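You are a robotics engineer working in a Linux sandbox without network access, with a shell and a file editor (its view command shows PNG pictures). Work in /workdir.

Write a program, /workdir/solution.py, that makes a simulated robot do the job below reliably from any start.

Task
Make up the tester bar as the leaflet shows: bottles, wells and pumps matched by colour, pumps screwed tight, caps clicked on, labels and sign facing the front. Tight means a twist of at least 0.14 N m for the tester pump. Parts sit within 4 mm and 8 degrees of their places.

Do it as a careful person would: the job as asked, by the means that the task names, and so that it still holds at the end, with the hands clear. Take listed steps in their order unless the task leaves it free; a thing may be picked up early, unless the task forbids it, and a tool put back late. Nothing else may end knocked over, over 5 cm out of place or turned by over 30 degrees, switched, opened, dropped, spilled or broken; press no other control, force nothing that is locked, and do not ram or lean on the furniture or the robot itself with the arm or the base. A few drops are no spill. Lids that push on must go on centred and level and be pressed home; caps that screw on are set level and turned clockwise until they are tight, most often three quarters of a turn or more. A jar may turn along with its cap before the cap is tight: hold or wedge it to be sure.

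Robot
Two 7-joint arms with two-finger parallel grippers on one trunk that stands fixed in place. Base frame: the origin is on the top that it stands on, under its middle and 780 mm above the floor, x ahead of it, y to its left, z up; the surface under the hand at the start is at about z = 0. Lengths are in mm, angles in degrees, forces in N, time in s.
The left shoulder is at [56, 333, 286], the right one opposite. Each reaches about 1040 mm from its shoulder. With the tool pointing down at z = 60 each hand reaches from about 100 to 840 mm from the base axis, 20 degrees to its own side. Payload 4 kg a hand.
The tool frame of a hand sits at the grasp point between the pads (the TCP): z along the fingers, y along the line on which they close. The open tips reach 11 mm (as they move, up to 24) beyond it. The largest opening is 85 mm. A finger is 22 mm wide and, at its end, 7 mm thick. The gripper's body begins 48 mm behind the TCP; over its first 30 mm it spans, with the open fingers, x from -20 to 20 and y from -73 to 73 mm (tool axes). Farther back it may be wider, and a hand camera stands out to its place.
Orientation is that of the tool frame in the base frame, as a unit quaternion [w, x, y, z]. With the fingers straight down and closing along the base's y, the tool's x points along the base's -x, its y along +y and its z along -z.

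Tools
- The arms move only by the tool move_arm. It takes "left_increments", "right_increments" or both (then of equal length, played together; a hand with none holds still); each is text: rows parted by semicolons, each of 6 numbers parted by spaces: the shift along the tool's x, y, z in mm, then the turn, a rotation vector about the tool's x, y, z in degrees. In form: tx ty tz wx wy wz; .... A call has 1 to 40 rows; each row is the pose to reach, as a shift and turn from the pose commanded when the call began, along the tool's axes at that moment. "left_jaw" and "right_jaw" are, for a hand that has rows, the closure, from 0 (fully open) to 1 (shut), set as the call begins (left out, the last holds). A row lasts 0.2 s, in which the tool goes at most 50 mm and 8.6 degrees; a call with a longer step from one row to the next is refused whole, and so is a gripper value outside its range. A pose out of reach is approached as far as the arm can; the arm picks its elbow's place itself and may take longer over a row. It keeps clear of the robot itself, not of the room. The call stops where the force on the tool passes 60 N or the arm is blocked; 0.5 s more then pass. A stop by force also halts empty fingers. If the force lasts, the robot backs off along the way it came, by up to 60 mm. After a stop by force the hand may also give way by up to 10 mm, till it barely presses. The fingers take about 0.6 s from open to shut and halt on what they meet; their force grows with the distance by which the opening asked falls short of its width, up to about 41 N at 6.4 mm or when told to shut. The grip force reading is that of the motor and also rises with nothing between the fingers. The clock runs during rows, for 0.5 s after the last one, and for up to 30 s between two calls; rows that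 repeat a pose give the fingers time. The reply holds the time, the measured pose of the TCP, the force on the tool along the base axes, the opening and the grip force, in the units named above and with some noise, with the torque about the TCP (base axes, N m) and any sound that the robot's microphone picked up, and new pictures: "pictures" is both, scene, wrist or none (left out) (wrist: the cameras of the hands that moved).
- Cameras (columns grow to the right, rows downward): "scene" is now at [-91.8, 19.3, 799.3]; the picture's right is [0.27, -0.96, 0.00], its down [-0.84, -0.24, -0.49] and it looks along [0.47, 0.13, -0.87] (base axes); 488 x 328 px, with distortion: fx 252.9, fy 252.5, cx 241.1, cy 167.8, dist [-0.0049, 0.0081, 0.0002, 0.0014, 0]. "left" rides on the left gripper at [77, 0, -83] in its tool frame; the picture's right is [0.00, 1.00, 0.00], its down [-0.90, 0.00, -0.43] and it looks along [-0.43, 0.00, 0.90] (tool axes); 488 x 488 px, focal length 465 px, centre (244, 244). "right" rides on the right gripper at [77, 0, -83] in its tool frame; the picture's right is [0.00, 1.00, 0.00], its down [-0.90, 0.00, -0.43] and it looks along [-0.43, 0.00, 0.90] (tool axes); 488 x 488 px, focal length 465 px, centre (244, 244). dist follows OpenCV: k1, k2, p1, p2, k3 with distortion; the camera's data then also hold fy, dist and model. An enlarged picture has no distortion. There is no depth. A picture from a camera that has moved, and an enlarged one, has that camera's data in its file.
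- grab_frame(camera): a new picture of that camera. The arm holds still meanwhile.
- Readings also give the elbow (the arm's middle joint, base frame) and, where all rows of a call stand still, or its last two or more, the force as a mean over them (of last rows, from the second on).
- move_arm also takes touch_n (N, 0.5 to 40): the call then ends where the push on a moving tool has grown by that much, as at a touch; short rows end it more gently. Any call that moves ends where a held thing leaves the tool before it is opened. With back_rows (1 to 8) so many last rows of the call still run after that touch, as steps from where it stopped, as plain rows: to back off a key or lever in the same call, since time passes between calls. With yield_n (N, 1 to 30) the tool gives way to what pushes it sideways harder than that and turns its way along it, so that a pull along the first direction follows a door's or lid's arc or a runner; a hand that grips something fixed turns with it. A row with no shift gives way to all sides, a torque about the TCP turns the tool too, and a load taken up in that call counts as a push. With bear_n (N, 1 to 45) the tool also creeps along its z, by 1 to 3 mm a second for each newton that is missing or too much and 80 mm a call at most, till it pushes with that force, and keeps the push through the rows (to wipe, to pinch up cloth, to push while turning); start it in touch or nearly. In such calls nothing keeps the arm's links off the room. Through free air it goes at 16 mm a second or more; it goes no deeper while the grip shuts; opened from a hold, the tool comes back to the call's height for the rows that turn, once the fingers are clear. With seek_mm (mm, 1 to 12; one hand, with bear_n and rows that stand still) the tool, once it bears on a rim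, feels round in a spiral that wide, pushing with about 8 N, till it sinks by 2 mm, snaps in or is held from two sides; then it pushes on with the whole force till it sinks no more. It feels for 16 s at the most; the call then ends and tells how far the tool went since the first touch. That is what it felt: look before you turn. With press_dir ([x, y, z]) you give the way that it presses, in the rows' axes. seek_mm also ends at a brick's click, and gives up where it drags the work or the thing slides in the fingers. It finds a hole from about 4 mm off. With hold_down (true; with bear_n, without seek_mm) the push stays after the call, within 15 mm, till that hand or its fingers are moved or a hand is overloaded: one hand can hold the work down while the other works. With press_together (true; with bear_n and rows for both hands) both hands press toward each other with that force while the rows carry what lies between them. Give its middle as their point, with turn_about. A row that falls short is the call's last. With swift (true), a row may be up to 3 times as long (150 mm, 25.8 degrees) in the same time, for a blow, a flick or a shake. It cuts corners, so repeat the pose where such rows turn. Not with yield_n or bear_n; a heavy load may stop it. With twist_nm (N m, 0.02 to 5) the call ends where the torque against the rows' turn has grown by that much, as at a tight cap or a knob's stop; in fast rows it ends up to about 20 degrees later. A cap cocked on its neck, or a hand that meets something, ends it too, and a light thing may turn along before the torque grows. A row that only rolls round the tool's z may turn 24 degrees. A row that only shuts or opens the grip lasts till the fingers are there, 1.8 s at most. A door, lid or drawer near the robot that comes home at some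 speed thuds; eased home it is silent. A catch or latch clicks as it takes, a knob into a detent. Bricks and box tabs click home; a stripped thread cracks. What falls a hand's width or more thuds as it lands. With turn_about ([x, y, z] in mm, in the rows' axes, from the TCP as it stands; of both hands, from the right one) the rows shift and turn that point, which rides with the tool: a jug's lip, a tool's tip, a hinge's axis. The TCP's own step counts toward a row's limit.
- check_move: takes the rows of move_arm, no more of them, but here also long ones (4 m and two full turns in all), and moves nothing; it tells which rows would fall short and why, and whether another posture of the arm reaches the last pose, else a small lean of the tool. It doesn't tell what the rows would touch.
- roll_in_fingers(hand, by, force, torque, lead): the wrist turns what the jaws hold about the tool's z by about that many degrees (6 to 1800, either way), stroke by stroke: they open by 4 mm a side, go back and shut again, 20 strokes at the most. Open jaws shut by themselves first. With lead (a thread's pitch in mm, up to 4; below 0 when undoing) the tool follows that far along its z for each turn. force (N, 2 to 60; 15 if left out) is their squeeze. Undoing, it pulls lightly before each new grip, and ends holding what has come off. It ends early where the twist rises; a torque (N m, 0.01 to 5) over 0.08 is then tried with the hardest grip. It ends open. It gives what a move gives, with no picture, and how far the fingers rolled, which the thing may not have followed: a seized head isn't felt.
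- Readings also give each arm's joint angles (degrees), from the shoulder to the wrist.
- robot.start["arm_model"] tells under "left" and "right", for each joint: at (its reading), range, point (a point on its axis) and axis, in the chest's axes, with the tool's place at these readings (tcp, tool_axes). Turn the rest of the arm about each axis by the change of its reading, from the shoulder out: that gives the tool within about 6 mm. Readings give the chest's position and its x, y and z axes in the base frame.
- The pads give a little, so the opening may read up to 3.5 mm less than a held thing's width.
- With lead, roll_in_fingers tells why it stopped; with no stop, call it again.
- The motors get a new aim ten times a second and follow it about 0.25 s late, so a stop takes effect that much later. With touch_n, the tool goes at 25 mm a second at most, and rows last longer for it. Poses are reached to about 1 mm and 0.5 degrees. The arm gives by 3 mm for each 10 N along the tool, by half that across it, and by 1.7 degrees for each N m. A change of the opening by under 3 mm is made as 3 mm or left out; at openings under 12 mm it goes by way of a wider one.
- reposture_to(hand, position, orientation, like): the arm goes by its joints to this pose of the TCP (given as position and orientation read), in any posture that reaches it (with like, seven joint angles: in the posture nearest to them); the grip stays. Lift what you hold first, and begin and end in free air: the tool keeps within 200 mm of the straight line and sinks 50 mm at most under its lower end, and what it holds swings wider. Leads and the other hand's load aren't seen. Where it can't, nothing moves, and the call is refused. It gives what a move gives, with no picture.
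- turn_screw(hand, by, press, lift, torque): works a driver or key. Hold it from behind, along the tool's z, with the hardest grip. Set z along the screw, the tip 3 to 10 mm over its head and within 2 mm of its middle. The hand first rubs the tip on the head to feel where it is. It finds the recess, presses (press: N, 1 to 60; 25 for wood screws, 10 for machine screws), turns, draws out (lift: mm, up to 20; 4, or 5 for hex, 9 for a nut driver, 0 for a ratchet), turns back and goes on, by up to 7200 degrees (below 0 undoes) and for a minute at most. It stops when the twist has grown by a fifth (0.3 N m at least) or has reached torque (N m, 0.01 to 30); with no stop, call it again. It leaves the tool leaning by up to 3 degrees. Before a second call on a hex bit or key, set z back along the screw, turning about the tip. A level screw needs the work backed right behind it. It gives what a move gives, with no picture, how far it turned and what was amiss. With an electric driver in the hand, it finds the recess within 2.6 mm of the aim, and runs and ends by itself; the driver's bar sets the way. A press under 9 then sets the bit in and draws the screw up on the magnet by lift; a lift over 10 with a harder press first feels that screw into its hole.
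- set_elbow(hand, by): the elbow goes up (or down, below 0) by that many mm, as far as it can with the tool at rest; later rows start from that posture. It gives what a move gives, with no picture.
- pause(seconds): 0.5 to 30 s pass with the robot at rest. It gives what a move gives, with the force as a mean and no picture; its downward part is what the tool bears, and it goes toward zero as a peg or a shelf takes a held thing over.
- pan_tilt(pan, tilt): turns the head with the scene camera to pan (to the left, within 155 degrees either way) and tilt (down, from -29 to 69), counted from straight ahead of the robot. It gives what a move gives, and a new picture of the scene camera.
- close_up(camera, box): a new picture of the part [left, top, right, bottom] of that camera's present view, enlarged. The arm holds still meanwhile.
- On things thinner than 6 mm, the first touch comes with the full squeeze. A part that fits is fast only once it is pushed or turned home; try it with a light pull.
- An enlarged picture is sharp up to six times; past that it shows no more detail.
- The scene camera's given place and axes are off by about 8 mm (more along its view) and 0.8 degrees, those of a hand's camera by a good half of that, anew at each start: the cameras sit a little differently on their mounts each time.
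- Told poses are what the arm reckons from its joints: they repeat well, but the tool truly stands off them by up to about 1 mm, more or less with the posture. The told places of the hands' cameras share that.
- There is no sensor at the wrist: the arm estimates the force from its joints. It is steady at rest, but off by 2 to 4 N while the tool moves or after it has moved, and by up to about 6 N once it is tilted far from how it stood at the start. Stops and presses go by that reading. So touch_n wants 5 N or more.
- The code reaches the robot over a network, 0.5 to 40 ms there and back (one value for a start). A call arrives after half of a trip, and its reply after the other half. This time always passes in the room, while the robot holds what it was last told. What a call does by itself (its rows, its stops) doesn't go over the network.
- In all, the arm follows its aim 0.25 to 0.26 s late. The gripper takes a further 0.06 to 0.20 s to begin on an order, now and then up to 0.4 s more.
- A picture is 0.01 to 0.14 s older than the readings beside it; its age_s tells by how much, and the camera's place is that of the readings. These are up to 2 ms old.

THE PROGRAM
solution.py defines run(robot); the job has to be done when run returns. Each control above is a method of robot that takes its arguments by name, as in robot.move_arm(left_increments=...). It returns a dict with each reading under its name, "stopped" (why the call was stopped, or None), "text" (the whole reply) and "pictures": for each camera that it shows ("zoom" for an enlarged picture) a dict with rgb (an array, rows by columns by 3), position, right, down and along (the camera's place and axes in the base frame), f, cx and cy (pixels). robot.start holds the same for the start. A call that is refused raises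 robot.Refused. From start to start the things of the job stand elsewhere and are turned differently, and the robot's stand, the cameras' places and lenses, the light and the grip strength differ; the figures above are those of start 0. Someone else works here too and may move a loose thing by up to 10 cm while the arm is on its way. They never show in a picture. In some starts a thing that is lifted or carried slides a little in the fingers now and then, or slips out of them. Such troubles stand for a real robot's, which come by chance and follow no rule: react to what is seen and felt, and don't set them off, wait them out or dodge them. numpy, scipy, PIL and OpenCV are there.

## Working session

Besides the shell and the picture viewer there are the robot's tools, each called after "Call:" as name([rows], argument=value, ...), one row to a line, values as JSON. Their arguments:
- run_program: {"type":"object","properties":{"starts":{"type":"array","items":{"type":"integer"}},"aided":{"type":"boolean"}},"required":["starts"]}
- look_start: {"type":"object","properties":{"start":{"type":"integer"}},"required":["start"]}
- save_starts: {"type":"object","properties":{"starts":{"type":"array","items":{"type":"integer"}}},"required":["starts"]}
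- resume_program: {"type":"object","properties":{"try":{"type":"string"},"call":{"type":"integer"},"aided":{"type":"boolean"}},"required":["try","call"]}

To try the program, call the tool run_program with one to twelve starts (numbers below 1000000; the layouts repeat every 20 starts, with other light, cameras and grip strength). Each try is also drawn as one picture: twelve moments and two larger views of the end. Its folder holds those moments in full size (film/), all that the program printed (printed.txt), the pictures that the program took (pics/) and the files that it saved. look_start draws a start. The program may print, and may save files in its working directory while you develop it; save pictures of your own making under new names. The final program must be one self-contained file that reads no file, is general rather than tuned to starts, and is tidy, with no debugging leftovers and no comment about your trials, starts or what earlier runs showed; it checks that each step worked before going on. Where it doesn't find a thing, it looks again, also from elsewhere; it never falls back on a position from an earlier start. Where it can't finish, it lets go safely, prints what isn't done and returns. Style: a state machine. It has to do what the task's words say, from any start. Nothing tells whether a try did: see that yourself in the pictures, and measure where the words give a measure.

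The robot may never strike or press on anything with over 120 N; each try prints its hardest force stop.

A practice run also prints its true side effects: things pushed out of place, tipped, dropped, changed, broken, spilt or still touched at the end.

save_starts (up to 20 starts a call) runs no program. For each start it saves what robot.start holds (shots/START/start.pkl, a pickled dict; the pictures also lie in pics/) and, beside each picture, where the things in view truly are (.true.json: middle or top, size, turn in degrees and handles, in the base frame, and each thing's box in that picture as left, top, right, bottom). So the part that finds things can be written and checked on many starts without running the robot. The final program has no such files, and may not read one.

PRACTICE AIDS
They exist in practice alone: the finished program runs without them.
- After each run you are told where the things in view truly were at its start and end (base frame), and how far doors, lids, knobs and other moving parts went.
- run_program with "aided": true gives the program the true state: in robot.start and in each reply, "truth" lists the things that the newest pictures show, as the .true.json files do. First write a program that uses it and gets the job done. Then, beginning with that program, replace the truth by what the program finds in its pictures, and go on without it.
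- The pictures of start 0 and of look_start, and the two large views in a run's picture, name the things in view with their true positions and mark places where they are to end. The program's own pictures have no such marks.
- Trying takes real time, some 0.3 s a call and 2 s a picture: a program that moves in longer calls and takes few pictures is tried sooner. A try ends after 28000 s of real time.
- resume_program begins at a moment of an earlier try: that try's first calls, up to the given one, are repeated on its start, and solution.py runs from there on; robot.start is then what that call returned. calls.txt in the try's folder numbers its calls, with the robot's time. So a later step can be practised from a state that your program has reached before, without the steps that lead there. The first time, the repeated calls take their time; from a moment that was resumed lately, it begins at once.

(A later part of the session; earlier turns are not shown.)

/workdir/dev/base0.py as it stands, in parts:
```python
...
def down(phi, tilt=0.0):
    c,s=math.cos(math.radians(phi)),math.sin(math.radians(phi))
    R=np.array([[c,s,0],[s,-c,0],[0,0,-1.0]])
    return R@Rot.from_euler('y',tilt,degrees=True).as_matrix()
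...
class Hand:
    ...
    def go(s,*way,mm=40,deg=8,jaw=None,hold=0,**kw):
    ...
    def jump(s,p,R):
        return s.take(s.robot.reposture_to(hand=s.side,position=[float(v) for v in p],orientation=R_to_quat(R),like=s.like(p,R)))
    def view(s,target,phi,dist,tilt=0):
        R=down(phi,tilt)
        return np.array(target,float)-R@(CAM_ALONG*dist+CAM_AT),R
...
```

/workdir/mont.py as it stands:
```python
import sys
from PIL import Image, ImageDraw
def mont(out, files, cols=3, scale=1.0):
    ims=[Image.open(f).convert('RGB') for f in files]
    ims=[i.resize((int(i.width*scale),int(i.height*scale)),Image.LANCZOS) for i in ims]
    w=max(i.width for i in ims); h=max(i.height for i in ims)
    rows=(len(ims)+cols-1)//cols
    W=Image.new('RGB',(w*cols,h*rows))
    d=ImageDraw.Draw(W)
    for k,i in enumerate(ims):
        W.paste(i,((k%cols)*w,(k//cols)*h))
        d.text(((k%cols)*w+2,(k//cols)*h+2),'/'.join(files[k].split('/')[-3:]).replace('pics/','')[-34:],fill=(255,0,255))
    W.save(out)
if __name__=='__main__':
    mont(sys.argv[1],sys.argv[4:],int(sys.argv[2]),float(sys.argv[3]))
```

View /workdir/pics/a.png

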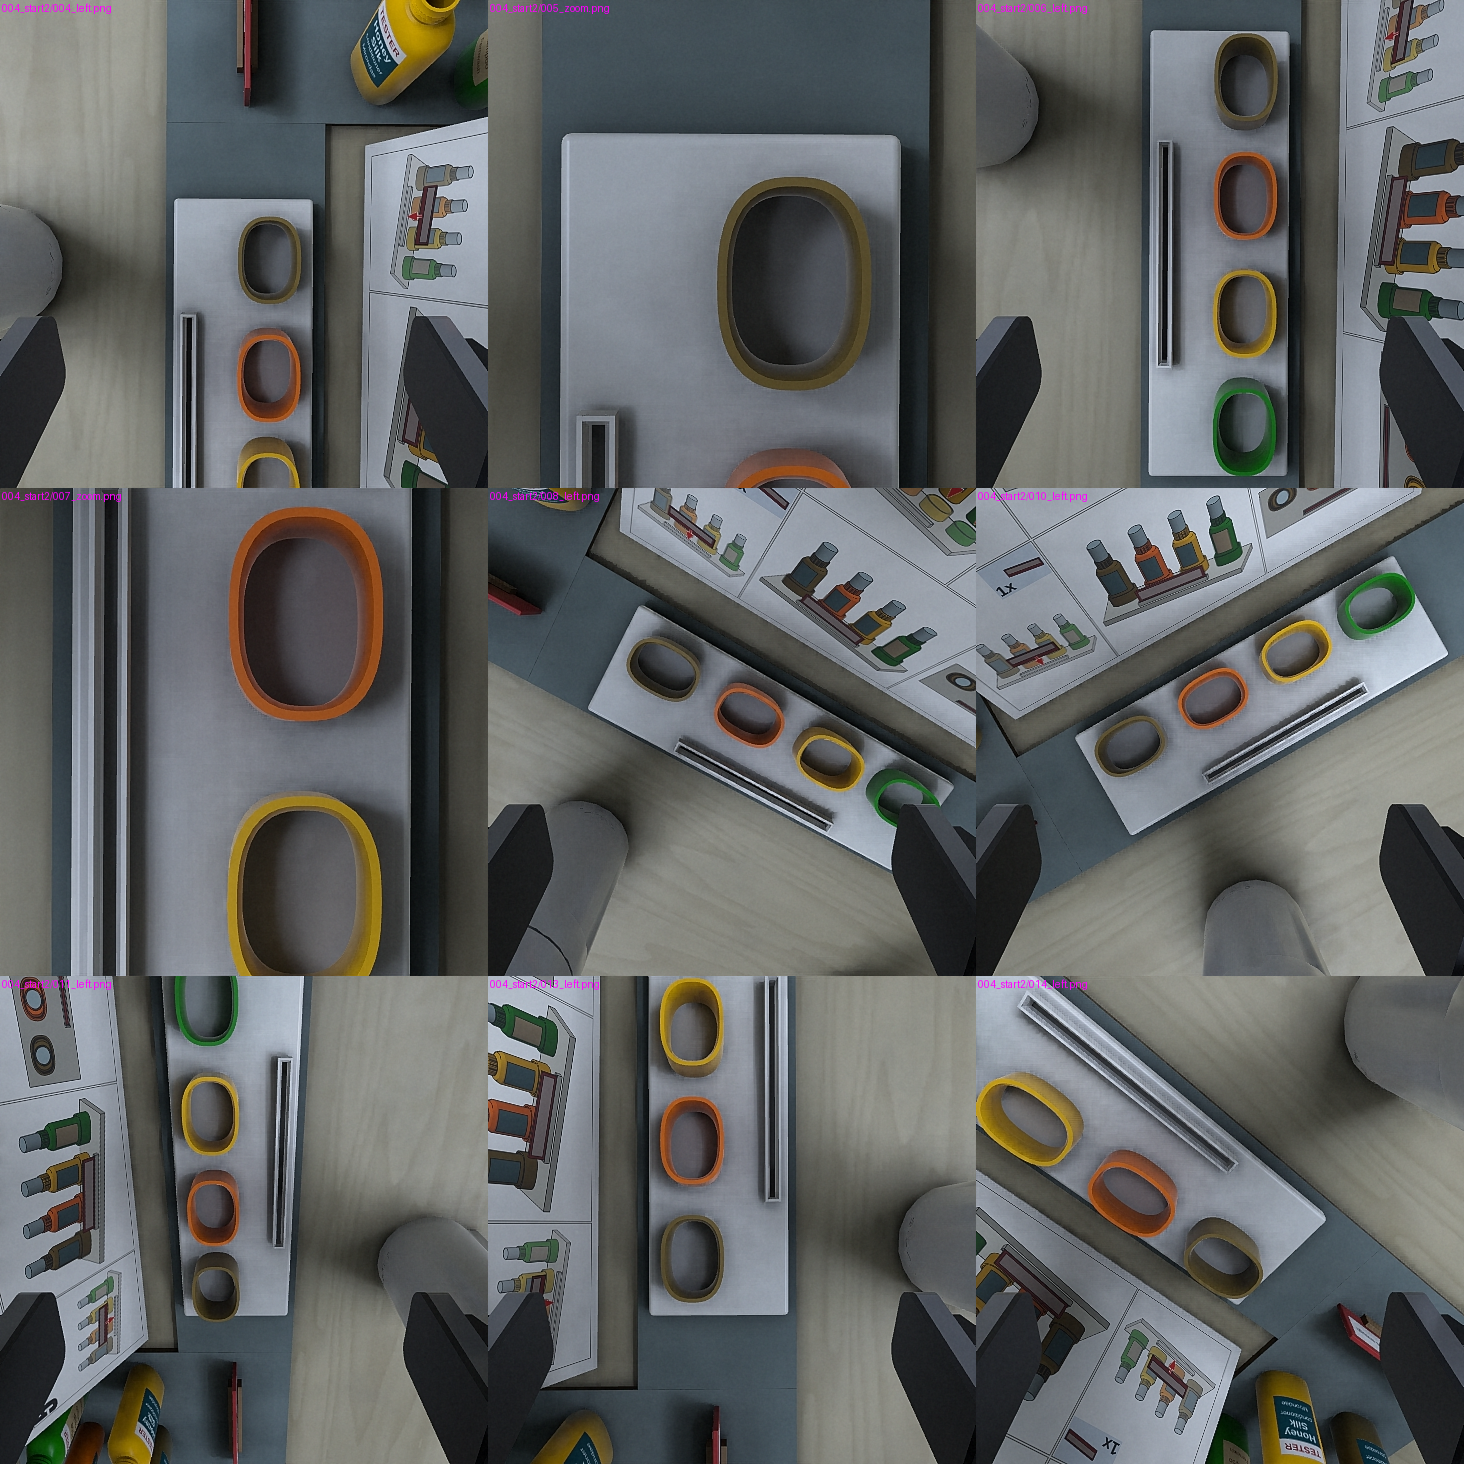

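View /workdir/pics/b.png

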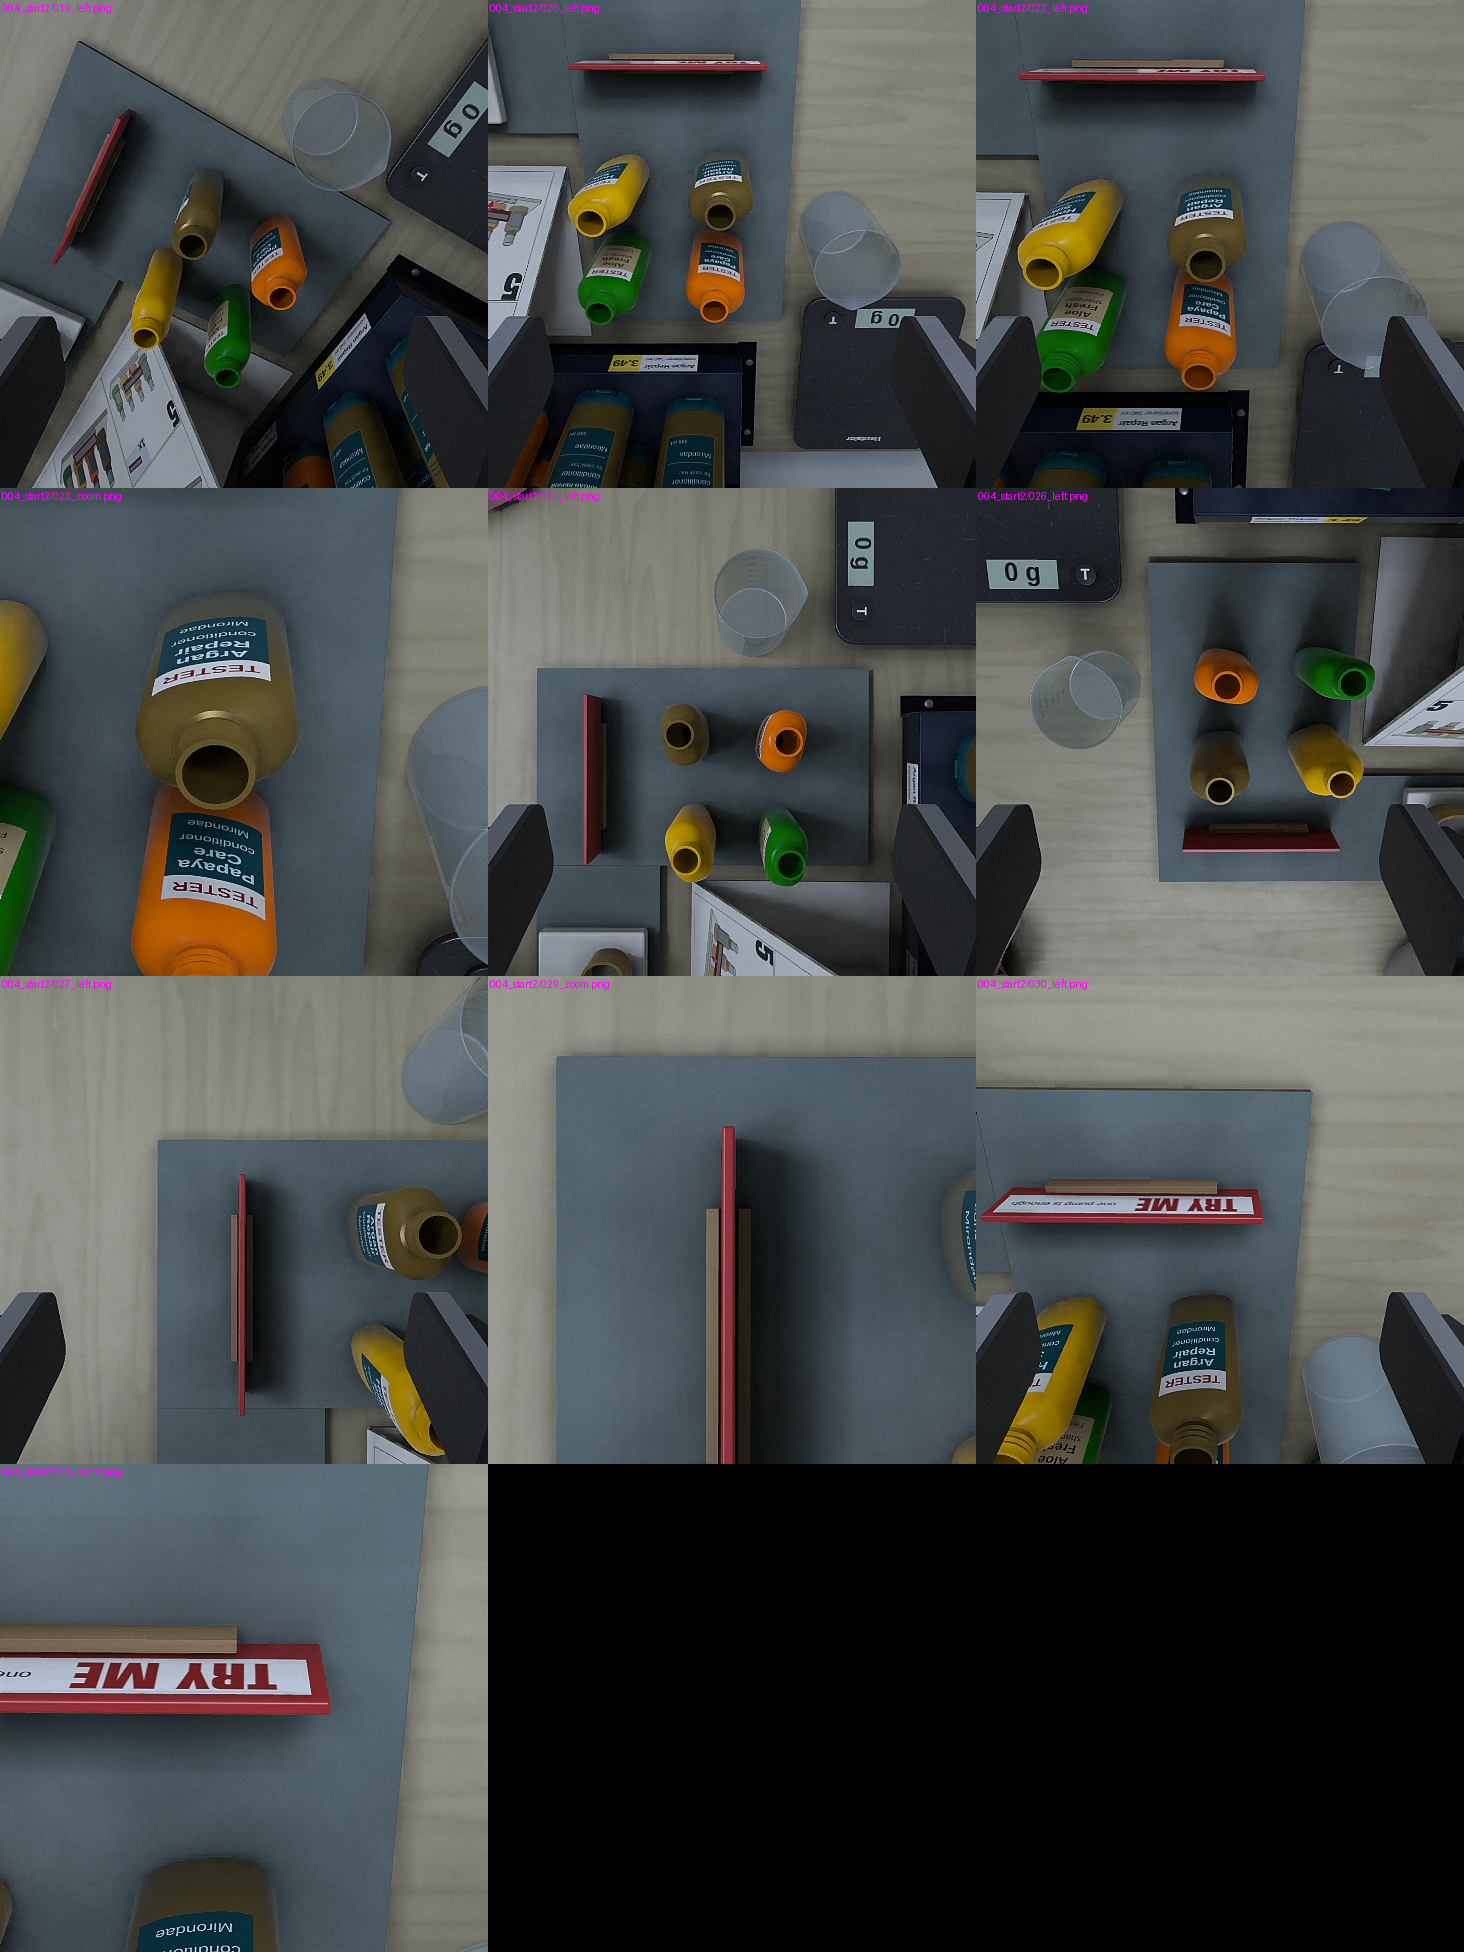

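View /workdir/pics/c.png

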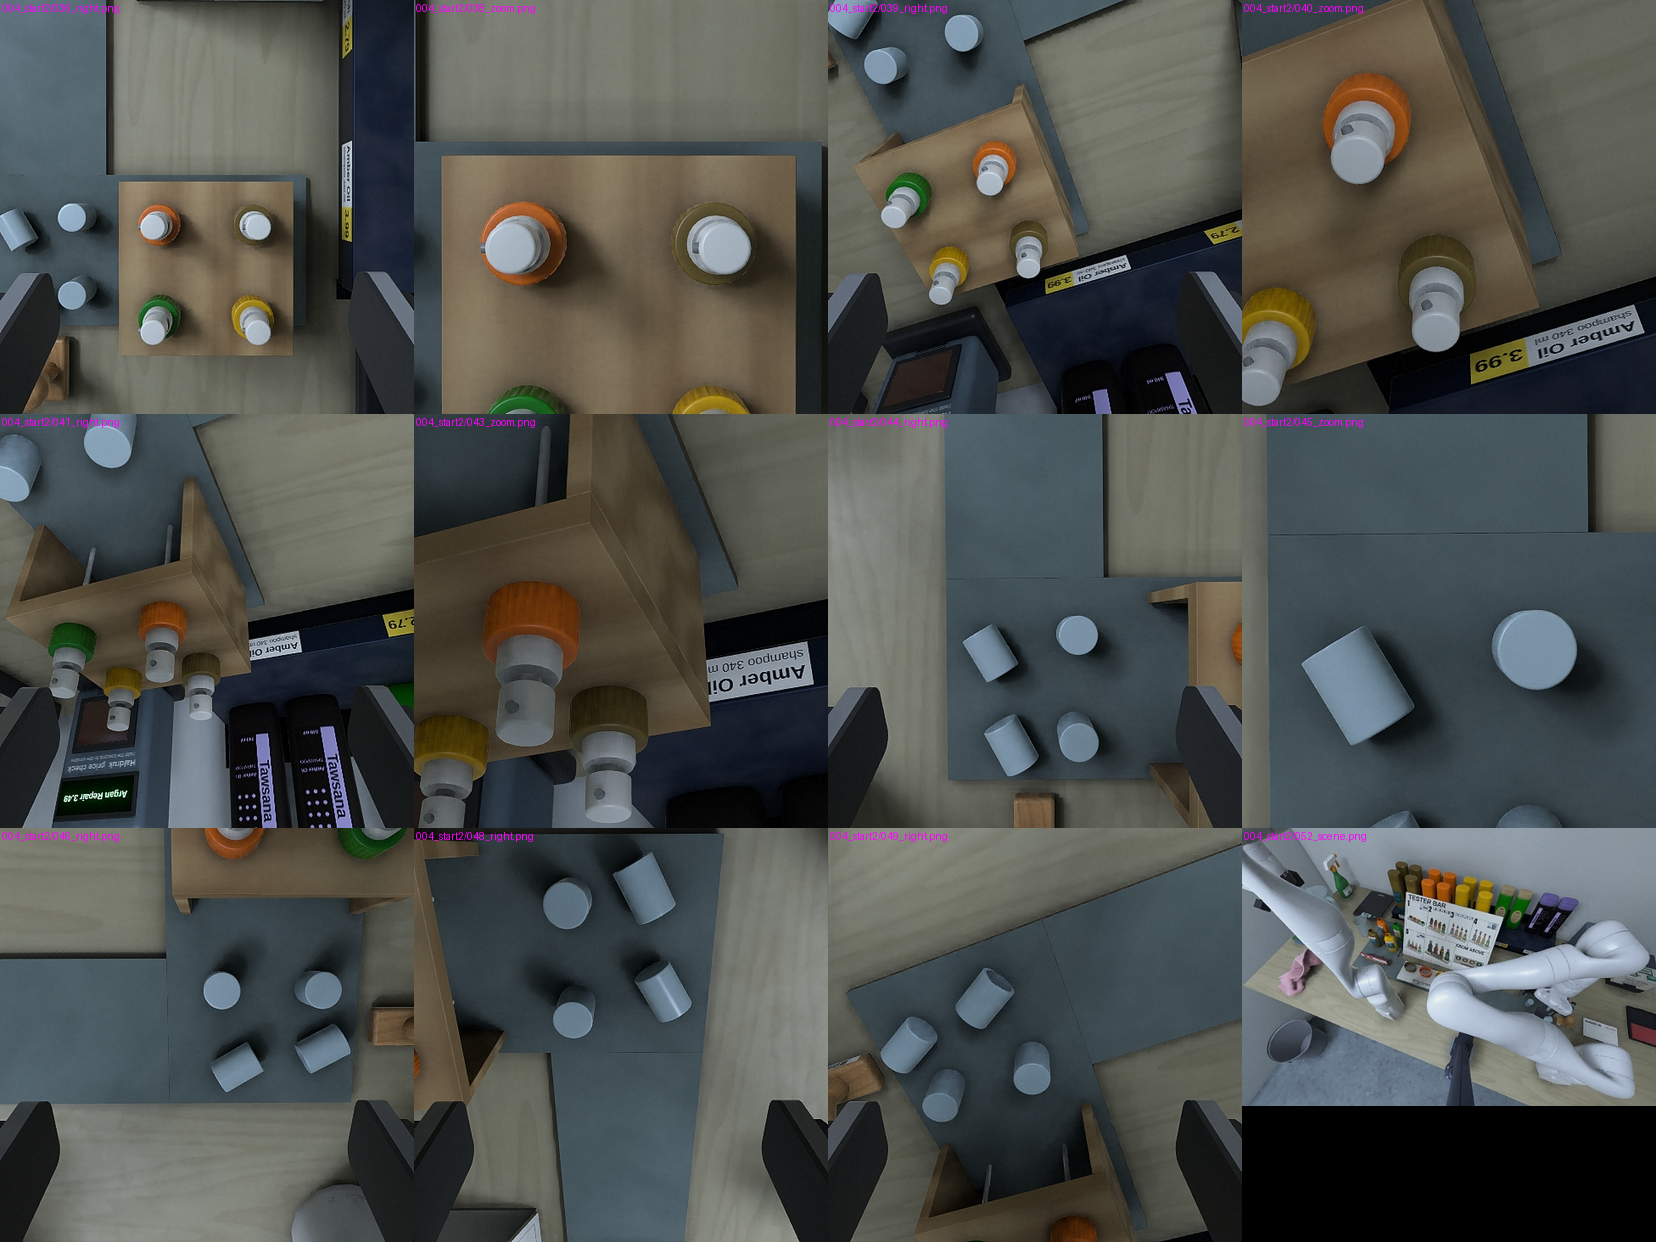

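```bash
cd /workdir; cat > dev/ba0.py <<'EOF'
import json,glob,sys,numpy as np,cv2
from scipy.spatial.transform import Rotation as Rot
from scipy.optimize import least_squares
def load(f):
    c=json.load(open(f.replace('.png','.json')))
    c['rgb']=cv2.imread(f)[:,:,::-1].copy()
    R=np.array([c['right'],c['down'],c['along']]).T
    u,_,v=np.linalg.svd(R); c['R']=u@v; c['p']=np.array(c['position'])
    return c
def corr(c,x):
    return c['p']+c['R']@x[:3], c['R']@Rot.from_rotvec(x[3:6],degrees=True).as_matrix()
def rays(c,x,uv):
    p,R=corr(c,x); f=c['f']*(1+(x[6] if len(x)>6 else 0))
    d=np.c_[(uv[:,0]-c['cx'])/f,(uv[:,1]-c['cy'])/f,np.ones(len(uv))]@R.T
    return p,d/np.linalg.norm(d,axis=1)[:,None]
def calib(files,nf=6):
    C=[load(f) for f in files]
    sift=cv2.SIFT_create(contrastThreshold=0.015,enable_precise_upscale=True)
    K=[]
    for c in C:
        m=np.full((488,488),255,np.uint8); m[300:,:100]=0; m[300:,390:]=0
        k,d=sift.detectAndCompute(cv2.cvtColor(c['rgb'],cv2.COLOR_RGB2GRAY),m)
        K.append((np.array([a.pt for a in k])+0.5,d))
    def gap(i,j,a,b,x):
        p,d=rays(C[i],x,a); q,e=rays(C[j],x,b); n=np.cross(d,e); s=np.linalg.norm(n,axis=1)
        return (n@(q-p))/s
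    P=[]
    for i in range(len(C)):
        for j in range(i):
            m=cv2.BFMatcher().knnMatch(K[i][1],K[j][1],k=2)
            m=[a for a,b in m if a.distance<0.7*b.distance]
            if len(m)<8: continue
            a=K[i][0][[t.queryIdx for t in m]]; b=K[j][0][[t.trainIdx for t in m]]
            ok=abs(gap(i,j,a,b,np.zeros(6)))<20
            if ok.sum()>=8: P.append((i,j,a[ok],b[ok]))
    print([(i,j,len(a)) for i,j,a,b in P])
    f=lambda x:np.concatenate([gap(i,j,a,b,x) for i,j,a,b in P])
    x=np.zeros(nf)
    for s in (3,1,0.4):
        o=least_squares(f,x,loss='cauchy',f_scale=s,x_scale='jac'); x=o.x
    r=f(x); print(x.round(3),'med',np.median(abs(r)).round(3),len(r),'sd',(np.sqrt(np.diag(np.linalg.inv(o.jac.T@o.jac)))*0.3).round(3))
    return x
if __name__=='__main__':
    R='runs/004_start2/pics/'
    L=sorted(glob.glob(R+'*left.png'))[1:]
    calib(L); calib(L,7); calib(L[:7]); calib(L[7:])
    calib(sorted(glob.glob(R+'*right.png')))
EOF
time python3 dev/ba0.py
```

```text
[(1, 0, 22), (2, 0, 33), (2, 1, 17), (3, 0, 32), (3, 1, 50), (3, 2, 54), (4, 0, 11), (4, 1, 31), (4, 2, 8), (4, 3, 32), (5, 0, 35), (5, 1, 33), (5, 2, 30), (5, 3, 44), (5, 4, 13), (6, 0, 16), (6, 1, 12), (6, 2, 8), (6, 3, 30), (6, 4, 23), (6, 5, 16), (8, 7, 24), (9, 7, 10), (9, 8, 65), (10, 7, 12), (10, 8, 9), (11, 7, 10), (11, 10, 25), (12, 8, 27), (12, 9, 30)]
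[ 1.834  3.133  6.781  0.06   0.414 -0.048] med 0.611 762 sd [0.112 0.167 0.262 0.025 0.017 0.03 ]
[(1, 0, 22), (2, 0, 33), (2, 1, 17), (3, 0, 32), (3, 1, 50), (3, 2, 54), (4, 0, 11), (4, 1, 31), (4, 2, 8), (4, 3, 32), (5, 0, 35), (5, 1, 33), (5, 2, 30), (5, 3, 44), (5, 4, 13), (6, 0, 16), (6, 1, 12), (6, 2, 8), (6, 3, 30), (6, 4, 23), (6, 5, 16), (8, 7, 24), (9, 7, 10), (9, 8, 65), (10, 7, 12), (10, 8, 9), (11, 7, 10), (11, 10, 25), (12, 8, 27), (12, 9, 30)]
[ 1.898  2.946  3.263  0.039  0.39  -0.014  0.013] med 0.586 762 sd [0.108 0.167 0.661 0.024 0.016 0.03  0.002]
[(1, 0, 22), (2, 0, 33), (2, 1, 17), (3, 0, 32), (3, 1, 50), (3, 2, 54), (4, 0, 11), (4, 1, 31), (4, 2, 8), (4, 3, 32), (5, 0, 35), (5, 1, 33), (5, 2, 30), (5, 3, 44), (5, 4, 13), (6, 0, 16), (6, 1, 12), (6, 2, 8), (6, 3, 30), (6, 4, 23), (6, 5, 16)]
[1.77  3.361 5.318 0.09  0.429 0.057] med 0.533 550 sd [0.129 0.195 0.381 0.03  0.019 0.035]
[(1, 0, 24), (2, 0, 10), (2, 1, 65), (3, 0, 12), (3, 1, 9), (4, 0, 10), (4, 3, 25), (5, 1, 27), (5, 2, 30)]
[ 0.879  4.534  5.992  0.157  0.618 -0.764] med 0.545 212 sd [0.358 0.419 0.509 0.053 0.047 0.097]
[(2, 0, 8), (2, 1, 8), (3, 0, 8), (4, 2, 8), (5, 4, 23)]
[ 4.558  3.85   4.309 -0.131 -0.445 -0.468] med 0.323 55 sd [0.63  0.708 0.365 0.095 0.085 0.134]
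real	0m4.167s
user	0m4.657s
sys	0m0.292s
```

```bash
cd /workdir; cat runs/004_start2/pics/005_zoom.json; echo; python3 - <<'EOF'
import pickle,numpy as np
from scipy.spatial.transform import Rotation as Rot
np.set_printoptions(suppress=True,precision=2,linewidth=150)
for s in (0,2,8):
  d=pickle.load(open(f'shots/{s}/start.pkl','rb'))
  for side in('left','right'):
    m=d['arm_model'][side]
    P=np.array(m['point']);A=np.array(m['axis']);t=np.array(m['tcp']);X=np.array(m['tool_axes']).T
    # bring to zero
    for j in range(7):
        R=Rot.from_rotvec(A[j]/np.linalg.norm(A[j])*-m['at'][j],degrees=True).as_matrix()
        P[j+1:]=(P[j+1:]-P[j])@R.T+P[j]; A[j+1:]=A[j+1:]@R.T; t=R@(t-P[j])+P[j]; X=R@X
    if s==0: print(side);print(np.c_[P,A]);print(t);print(X)
    else: print(s,side,P[5],t)
EOF
python3 - <<'EOF'
import pickle,numpy as np,cv2
for s in (0,2,8,14):
    p=pickle.load(open(f'/workdir/shots/{s}/start.pkl','rb'))['pictures']['scene']
    h=cv2.cvtColor(p['rgb'],cv2.COLOR_RGB2HSV)
    m=((h[...,0]>45)&(h[...,0]<80)&(h[...,1]>110)&(h[...,2]>40)).astype(np.uint8)
    n,l,st,c=cv2.connectedComponentsWithStats(m)
    for i in range(1,n):
        d=p['along']+p['right']*(c[i,0]+.5-p['cx'])/p['f']+p['down']*(c[i,1]+.5-p['cy'])/p['f']
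        q=p['position']+d*(30-p['position'][2])/d[2]
        if st[i,4]>30 and q[0]<320: print(s,q.round(),st[i,4])
EOF
```

```text
{"position": [240.2, 352.3, 359.7], "right": [1.0, 0.001, 0.002], "down": [0.001, -1.0, 0.0092], "along": [0.002, -0.0092, -1.0], "f": 1134.0, "cx": 244.0, "cy": 244.0, "age_s": 0.126}
left
[[  60.    330.   -128.3     0.      0.     -1.  ]
 [  60.03  335.39    0.      0.      1.      0.  ]
 [  60.01  341.81  210.38   -0.      0.      1.  ]
 [  59.95  335.38  420.74   -0.      1.      0.  ]
 [  59.86  329.03  629.15   -0.     -0.      1.  ]
 [  59.89  328.81  735.14    0.      1.      0.  ]
 [  59.94  328.62  902.54   -0.     -0.      1.  ]]
[  59.94  328.55 1044.64]
[[-1. -0. -0.]
 [ 0. -1. -0.]
 [-0. -0.  1.]]
right
[[  60.   -330.   -128.3     0.      0.      1.  ]
 [  59.97 -335.37    0.      0.      1.      0.  ]
 [  59.95 -341.74  210.37   -0.     -0.     -1.  ]
 [  59.99 -335.3   420.79    0.      1.     -0.  ]
 [  59.96 -328.96  629.19   -0.     -0.     -1.  ]
 [  59.98 -328.79  735.15    0.      1.     -0.  ]
 [  59.97 -328.57  902.65   -0.      0.     -1.  ]]
[  59.98 -328.53 1044.65]
[[-1. -0.  0.]
 [ 0. -1. -0.]
 [ 0. -0.  1.]]
2 left [ 59.92 328.91 735.2 ] [  59.82  328.74 1044.7 ]
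2 right [  60.   -328.82  735.15] [  60.13 -328.68 1044.65]
8 left [ 60.08 328.82 735.21] [  60.13  328.64 1044.71]
8 right [  60.02 -328.83  735.09] [  59.98 -328.62 1044.59]
0 [277. 156.  30.] 54
2 [262.  98.  30.] 45
8 [246. 164.  30.] 62
14 [237. 105.  30.] 39
```

```bash
cd /workdir; cat > dev/ex2.py <<'EOF'
def run(robot):
    L=Hand(robot,'left'); Rr=Hand(robot,'right')
    L.go((L.p+[0,0,380-L.p[2]],None))
    def shot(H,t,phi,d,tilt=0,zooms=(),jump=True):
        p,R=H.view(t,phi,d,tilt)
        top=[p[0],p[1],max(p[2],340)]
        if jump:
            H.go(([H.p[0],H.p[1],max(H.p[2],340)],None))
            H.jump(top,R)
        r=H.go((p,R),hold=2)
        print(H.side,t,phi,p.round(),'err',(H.p-p).round(2),H.q,r['clock'])
        pic=H.pic()
        for z in zooms:
            z,size=z
            q=np.array(z)-pic['position']; s=pic['f']/(q@pic['along'])
            u,v=244+s*(q@pic['right']),244+s*(q@pic['down']); h=s*size/2
            robot.close_up(camera=H.side,box=[int(max(0,u-h)),int(max(0,v-h)),int(min(488,u+h)),int(min(488,v+h))])
    W=[([260,390-78*i,35],90) for i in range(4)]
    S=[([205,350,25],60),([205,195,25],60)]
    shot(L,[240,272,30],90,380,25,W+S)
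    shot(L,[240,272,30],-90,380,25,W+S)
    shot(L,[240,272,30],0,400,15,W+S)
    shot(L,[240,252,30],90,330,-5,W+S)
    shot(L,[240,292,30],-90,330,-5,W+S)
    B=[([335,615,66],140),([340,525,66],140)]
    shot(L,[335,570,70],150,330,-25,B)
    shot(L,[335,570,70],90,330,25,B)
    shot(L,[335,570,70],90,330,-20,B)
    shot(L,[245,575,30],150,280,-20,[([245,575,30],170)])
    L.go(([L.p[0],L.p[1],380],None))
    L.jump([200,650,380],down(150))
    Rr.go((Rr.p+[0,0,380-Rr.p[2]],None))
    shot(Rr,[240,232,30],150,330,0,W+S)
    shot(Rr,[240,232,30],-90,330,0,W+S)
    shot(Rr,[240,232,30],90,330,25,W+S)
    shot(Rr,[370,-171,110],160,220,-40,[([370,-171,115],80),([370,-171,60],130)])
    shot(Rr,[370,-171,110],90,220,25,[([370,-171,115],60)])
    # the hands seen by each other
    Rr.go(([Rr.p[0],Rr.p[1],380],None))
    L.jump([300,420,360],down(90))
    p,R=L.view([260,0,330],90,420,-60); print(p); L.jump(p,R)
    for phi in (0,90):
      for jaw in (0,0.55,1):
        Rr.jump([260,0,260],down(phi)); r=Rr.go((Rr.p,None),jaw=jaw,hold=3); L.pic(); print(phi,jaw,Rr.p,Rr.opening,r['right_grip_force'])
        robot.close_up(camera='left',box=[134,134,354,354])
EOF
cat dev/base0.py dev/ex2.py > solution.py
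```

```text
(no output)
```

Call:
run_program(starts=[0])

```text
start 0: the program ran to its end; ended at 162 s after 145 calls; force stops 0; side effects: none; picture: runs/005_start0/film.png
truly, at the start (base frame, mm): tester bottle middle [335.0, 615.0, 66.0], turned -82.0 degrees; tester bottle middle [413.0, 610.0, 66.0], turned -104.0 degrees; tester bottle middle [340.0, 525.0, 66.0], turned -70.0 degrees; tester bottle middle [415.0, 522.0, 66.0], turned -96.0 degrees; tester sign middle [245.0, 575.0, 29.0], turned -90.0 degrees; tester pump middle [440.0, -171.0, 79.0], turned -90.0 degrees; dust cap middle [217.0, -168.0, 25.0], turned 180.0 degrees; tester pump middle [370.0, -171.0, 79.0], turned -90.0 degrees; dust cap middle [217.0, -240.0, 25.0], turned 180.0 degrees; tester pump middle [440.0, -241.0, 79.0], turned -90.0 degrees; dust cap middle [281.0, -168.0, 25.0], turned 180.0 degrees; tester pump middle [370.0, -241.0, 79.0], turned -90.0 degrees; dust cap middle [281.0, -240.0, 25.0], turned 180.0 degrees; flip lid middle [655.0, 65.0, 265.0], turned to -0.0 degrees (shut 0.0, open 165.0); flip lid middle [655.0, -107.0, 270.0], turned to -0.0 degrees (shut 0.0, open 165.0); conditioner bottle middle [581.0, 158.0, 161.0], turned -89.0 degrees
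truly, at the end (base frame, mm): tester bottle middle [335.0, 615.0, 66.0], turned -82.0 degrees; tester bottle middle [413.0, 610.0, 66.0], turned -104.0 degrees; tester bottle middle [340.0, 525.0, 66.0], turned -70.0 degrees; tester bottle middle [415.0, 522.0, 66.0], turned -96.0 degrees; tester sign middle [245.0, 575.0, 29.0], turned -90.0 degrees; tester pump middle [440.0, -171.0, 79.0], turned -90.0 degrees; dust cap middle [217.0, -168.0, 25.0], turned 180.0 degrees; tester pump middle [370.0, -171.0, 79.0], turned -90.0 degrees; dust cap middle [217.0, -240.0, 25.0], turned 180.0 degrees; tester pump middle [440.0, -241.0, 79.0], turned -90.0 degrees; dust cap middle [281.0, -168.0, 25.0], turned 180.0 degrees; tester pump middle [370.0, -241.0, 79.0], turned -90.0 degrees; dust cap middle [281.0, -240.0, 25.0], turned 180.0 degrees; kit board middle [345.0, 200.0, 49.0], turned -90.0 degrees; leaflet middle [422.0, 240.0, 133.0], turned -89.0 degrees; tester bar middle [243.0, 270.0, 29.0], turned -90.0 degrees
truly, parts that move: flip lid turns from 0 (shut) to 165 (open) degrees: -0 at the start, -0 to -0 on the way, -0 at the end; flip lid turns from 0 (shut) to 165 (open) degrees: -0 at the start, -0 to -0 on the way, -0 at the end; flip lid turns from 0 (shut) to 165 (open) degrees: -0 at the start, -0 to -0 on the way, -0 at the end; kitchen scale tare button slides from 0 (shut) to 2 (open) mm: -0 at the start, -0 to -0 on the way, -0 at the end; flip lid turns from 0 (shut) to 165 (open) degrees: -0 at the start, -0 to -0 on the way, -0 at the end; price checker switch slides from 0 (shut) to 14 (open) mm: 0 at the start, 0 to 0 on the way, 0 at the end
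left [240, 272, 30] 90 [240. 240. 302.] err [-0.7  -0.11  0.19] [32.3, -0.2, -18.2, 113.3, 15.6, 86.8, -144.2] 7.4
left [240, 272, 30] -90 [240. 304. 302.] err [ 0.6  -0.49 -0.01] [-31.5, -11.6, -0.8, 123.1, -21.8, 82.3, 126.1] 23.6
left [240, 272, 30] 0 [260. 272. 323.] err [0.41 0.   0.25] [22.9, -25.1, -0.8, 123.2, 5.8, 68.2, -25.3] 33.9
left [240, 252, 30] 90 [240. 335. 238.] err [-1.3  -0.22 -0.69] [-14.7, -12.9, -3.3, 131.3, -6.2, 62.8, -75.4] 39.8
left [240, 292, 30] -90 [240. 209. 238.] err [-1.    0.92  0.11] [36.5, -5.4, -2.2, 125.5, 4.0, 63.1, 49.1] 49.9
left [335, 570, 70] 150 [205. 645. 237.] err [-0.64 -0.3   0.38] [-86.3, 16.2, -1.2, 106.9, -23.6, 69.7, -54.0] 59.2
left [335, 570, 70] 90 [335. 538. 292.] err [-0.8   0.19 -0.42] [-46.0, 0.7, -30.0, 114.6, 28.3, 60.2, -87.0] 64.9
left [335, 570, 70] 90 [335. 704. 250.] err [-0.3  -0.24 -0.32] [-65.3, 36.8, -9.3, 69.0, -5.2, 91.2, -32.3] 70.5
left [245, 575, 30] 150 [159. 624. 175.] err [ 0.67 -0.8   0.05] [-88.8, 17.2, 0.0, 117.8, -20.9, 56.7, -47.9] 76.3
right [240, 232, 30] 150 [184. 264. 245.] err [-0.05  0.28  6.64] [79.8, 44.2, 4.2, 50.6, -2.9, 85.3, 73.6] 86.6
right [240, 232, 30] -90 [240. 167. 245.] err [ 0.4  -0.07  0.34] [80.8, 33.1, 19.7, 73.6, -11.2, 75.3, -151.1] 101.6
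right [240, 232, 30] 90 [240. 200. 252.] err [ 0.4  -0.31  0.08] [79.0, 22.3, 18.9, 95.5, -26.7, 43.5, 43.8] 114.8
right [370, -171, 110] 160 [ 288. -141.  187.] err [-0.71  0.18 -0.2 ] [56.9, 16.2, -28.7, 134.8, 55.8, 60.2, 32.6] 121.7
right [370, -171, 110] 90 [ 370. -204.  222.] err [-1.2   0.16 -0.32] [9.1, 8.7, 11.3, 120.7, -32.3, 56.3, 111.4] 128.7
[260.         308.29031306 388.4615143 ]
0 0 [ 2.601e+02 -1.000e-01  2.601e+02] 85.0 0.0
0 0.55 [ 2.601e+02 -1.000e-01  2.601e+02] 38.2 0.1
0 1 [ 2.601e+02 -1.000e-01  2.601e+02] 0.0 33.3
90 0 [260.3  -0.  259.7] 85.0 0.1
90 0.55 [260.3  -0.  259.7] 38.6 0.0
90 1 [260.3  -0.  259.6] 0.0 32.7
```

```bash
cd /workdir; R=runs/005_start0; ls $R/pics/*.png | xargs -n1 basename | tr '\n' ' ' | sed 's/.png//g'; F=($(ls $R/pics/*.png)); n=${#F[@]}; python3 mont.py pics/a.png 4 0.8 ${F[@]:$((n-12)):12}; python3 mont.py pics/b.png 4 0.8 ${F[@]:4:1} ${F[@]:8:1} ${F[@]:9:1} ${F[@]:30:1} ${F[@]:39:1} ${F[@]:42:1} ${F[@]:45:1} ${F[@]:46:1} ${F[@]:48:1} ${F[@]:$((n-16)):2} ${F[@]:$((n-13)):1}
```

```text
000_left 000_right 000_scene 006_left 007_zoom 008_zoom 009_zoom 010_zoom 011_zoom 012_zoom 017_left 018_zoom 019_zoom 020_zoom 021_zoom 022_zoom 023_zoom 028_left 029_zoom 030_zoom 031_zoom 032_zoom 033_zoom 034_zoom 039_left 040_zoom 041_zoom 042_zoom 043_zoom 044_zoom 045_zoom 050_left 051_zoom 052_zoom 053_zoom 054_zoom 055_zoom 056_zoom 061_left 062_zoom 063_zoom 068_left 069_zoom 070_zoom 075_left 076_zoom 077_zoom 082_left 083_zoom 092_right 093_zoom 094_zoom 095_zoom 096_zoom 097_zoom 098_zoom 103_right 104_zoom 105_zoom 106_zoom 107_zoom 108_zoom 109_zoom 114_right 115_zoom 116_zoom 117_zoom 118_zoom 119_zoom 120_zoom 125_right 126_zoom 127_zoom 132_right 133_zoom 141_left 142_zoom 145_left 146_zoom 149_left 150_zoom 154_left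 155_zoom 158_left 159_zoom 162_left 163_zoom 
```

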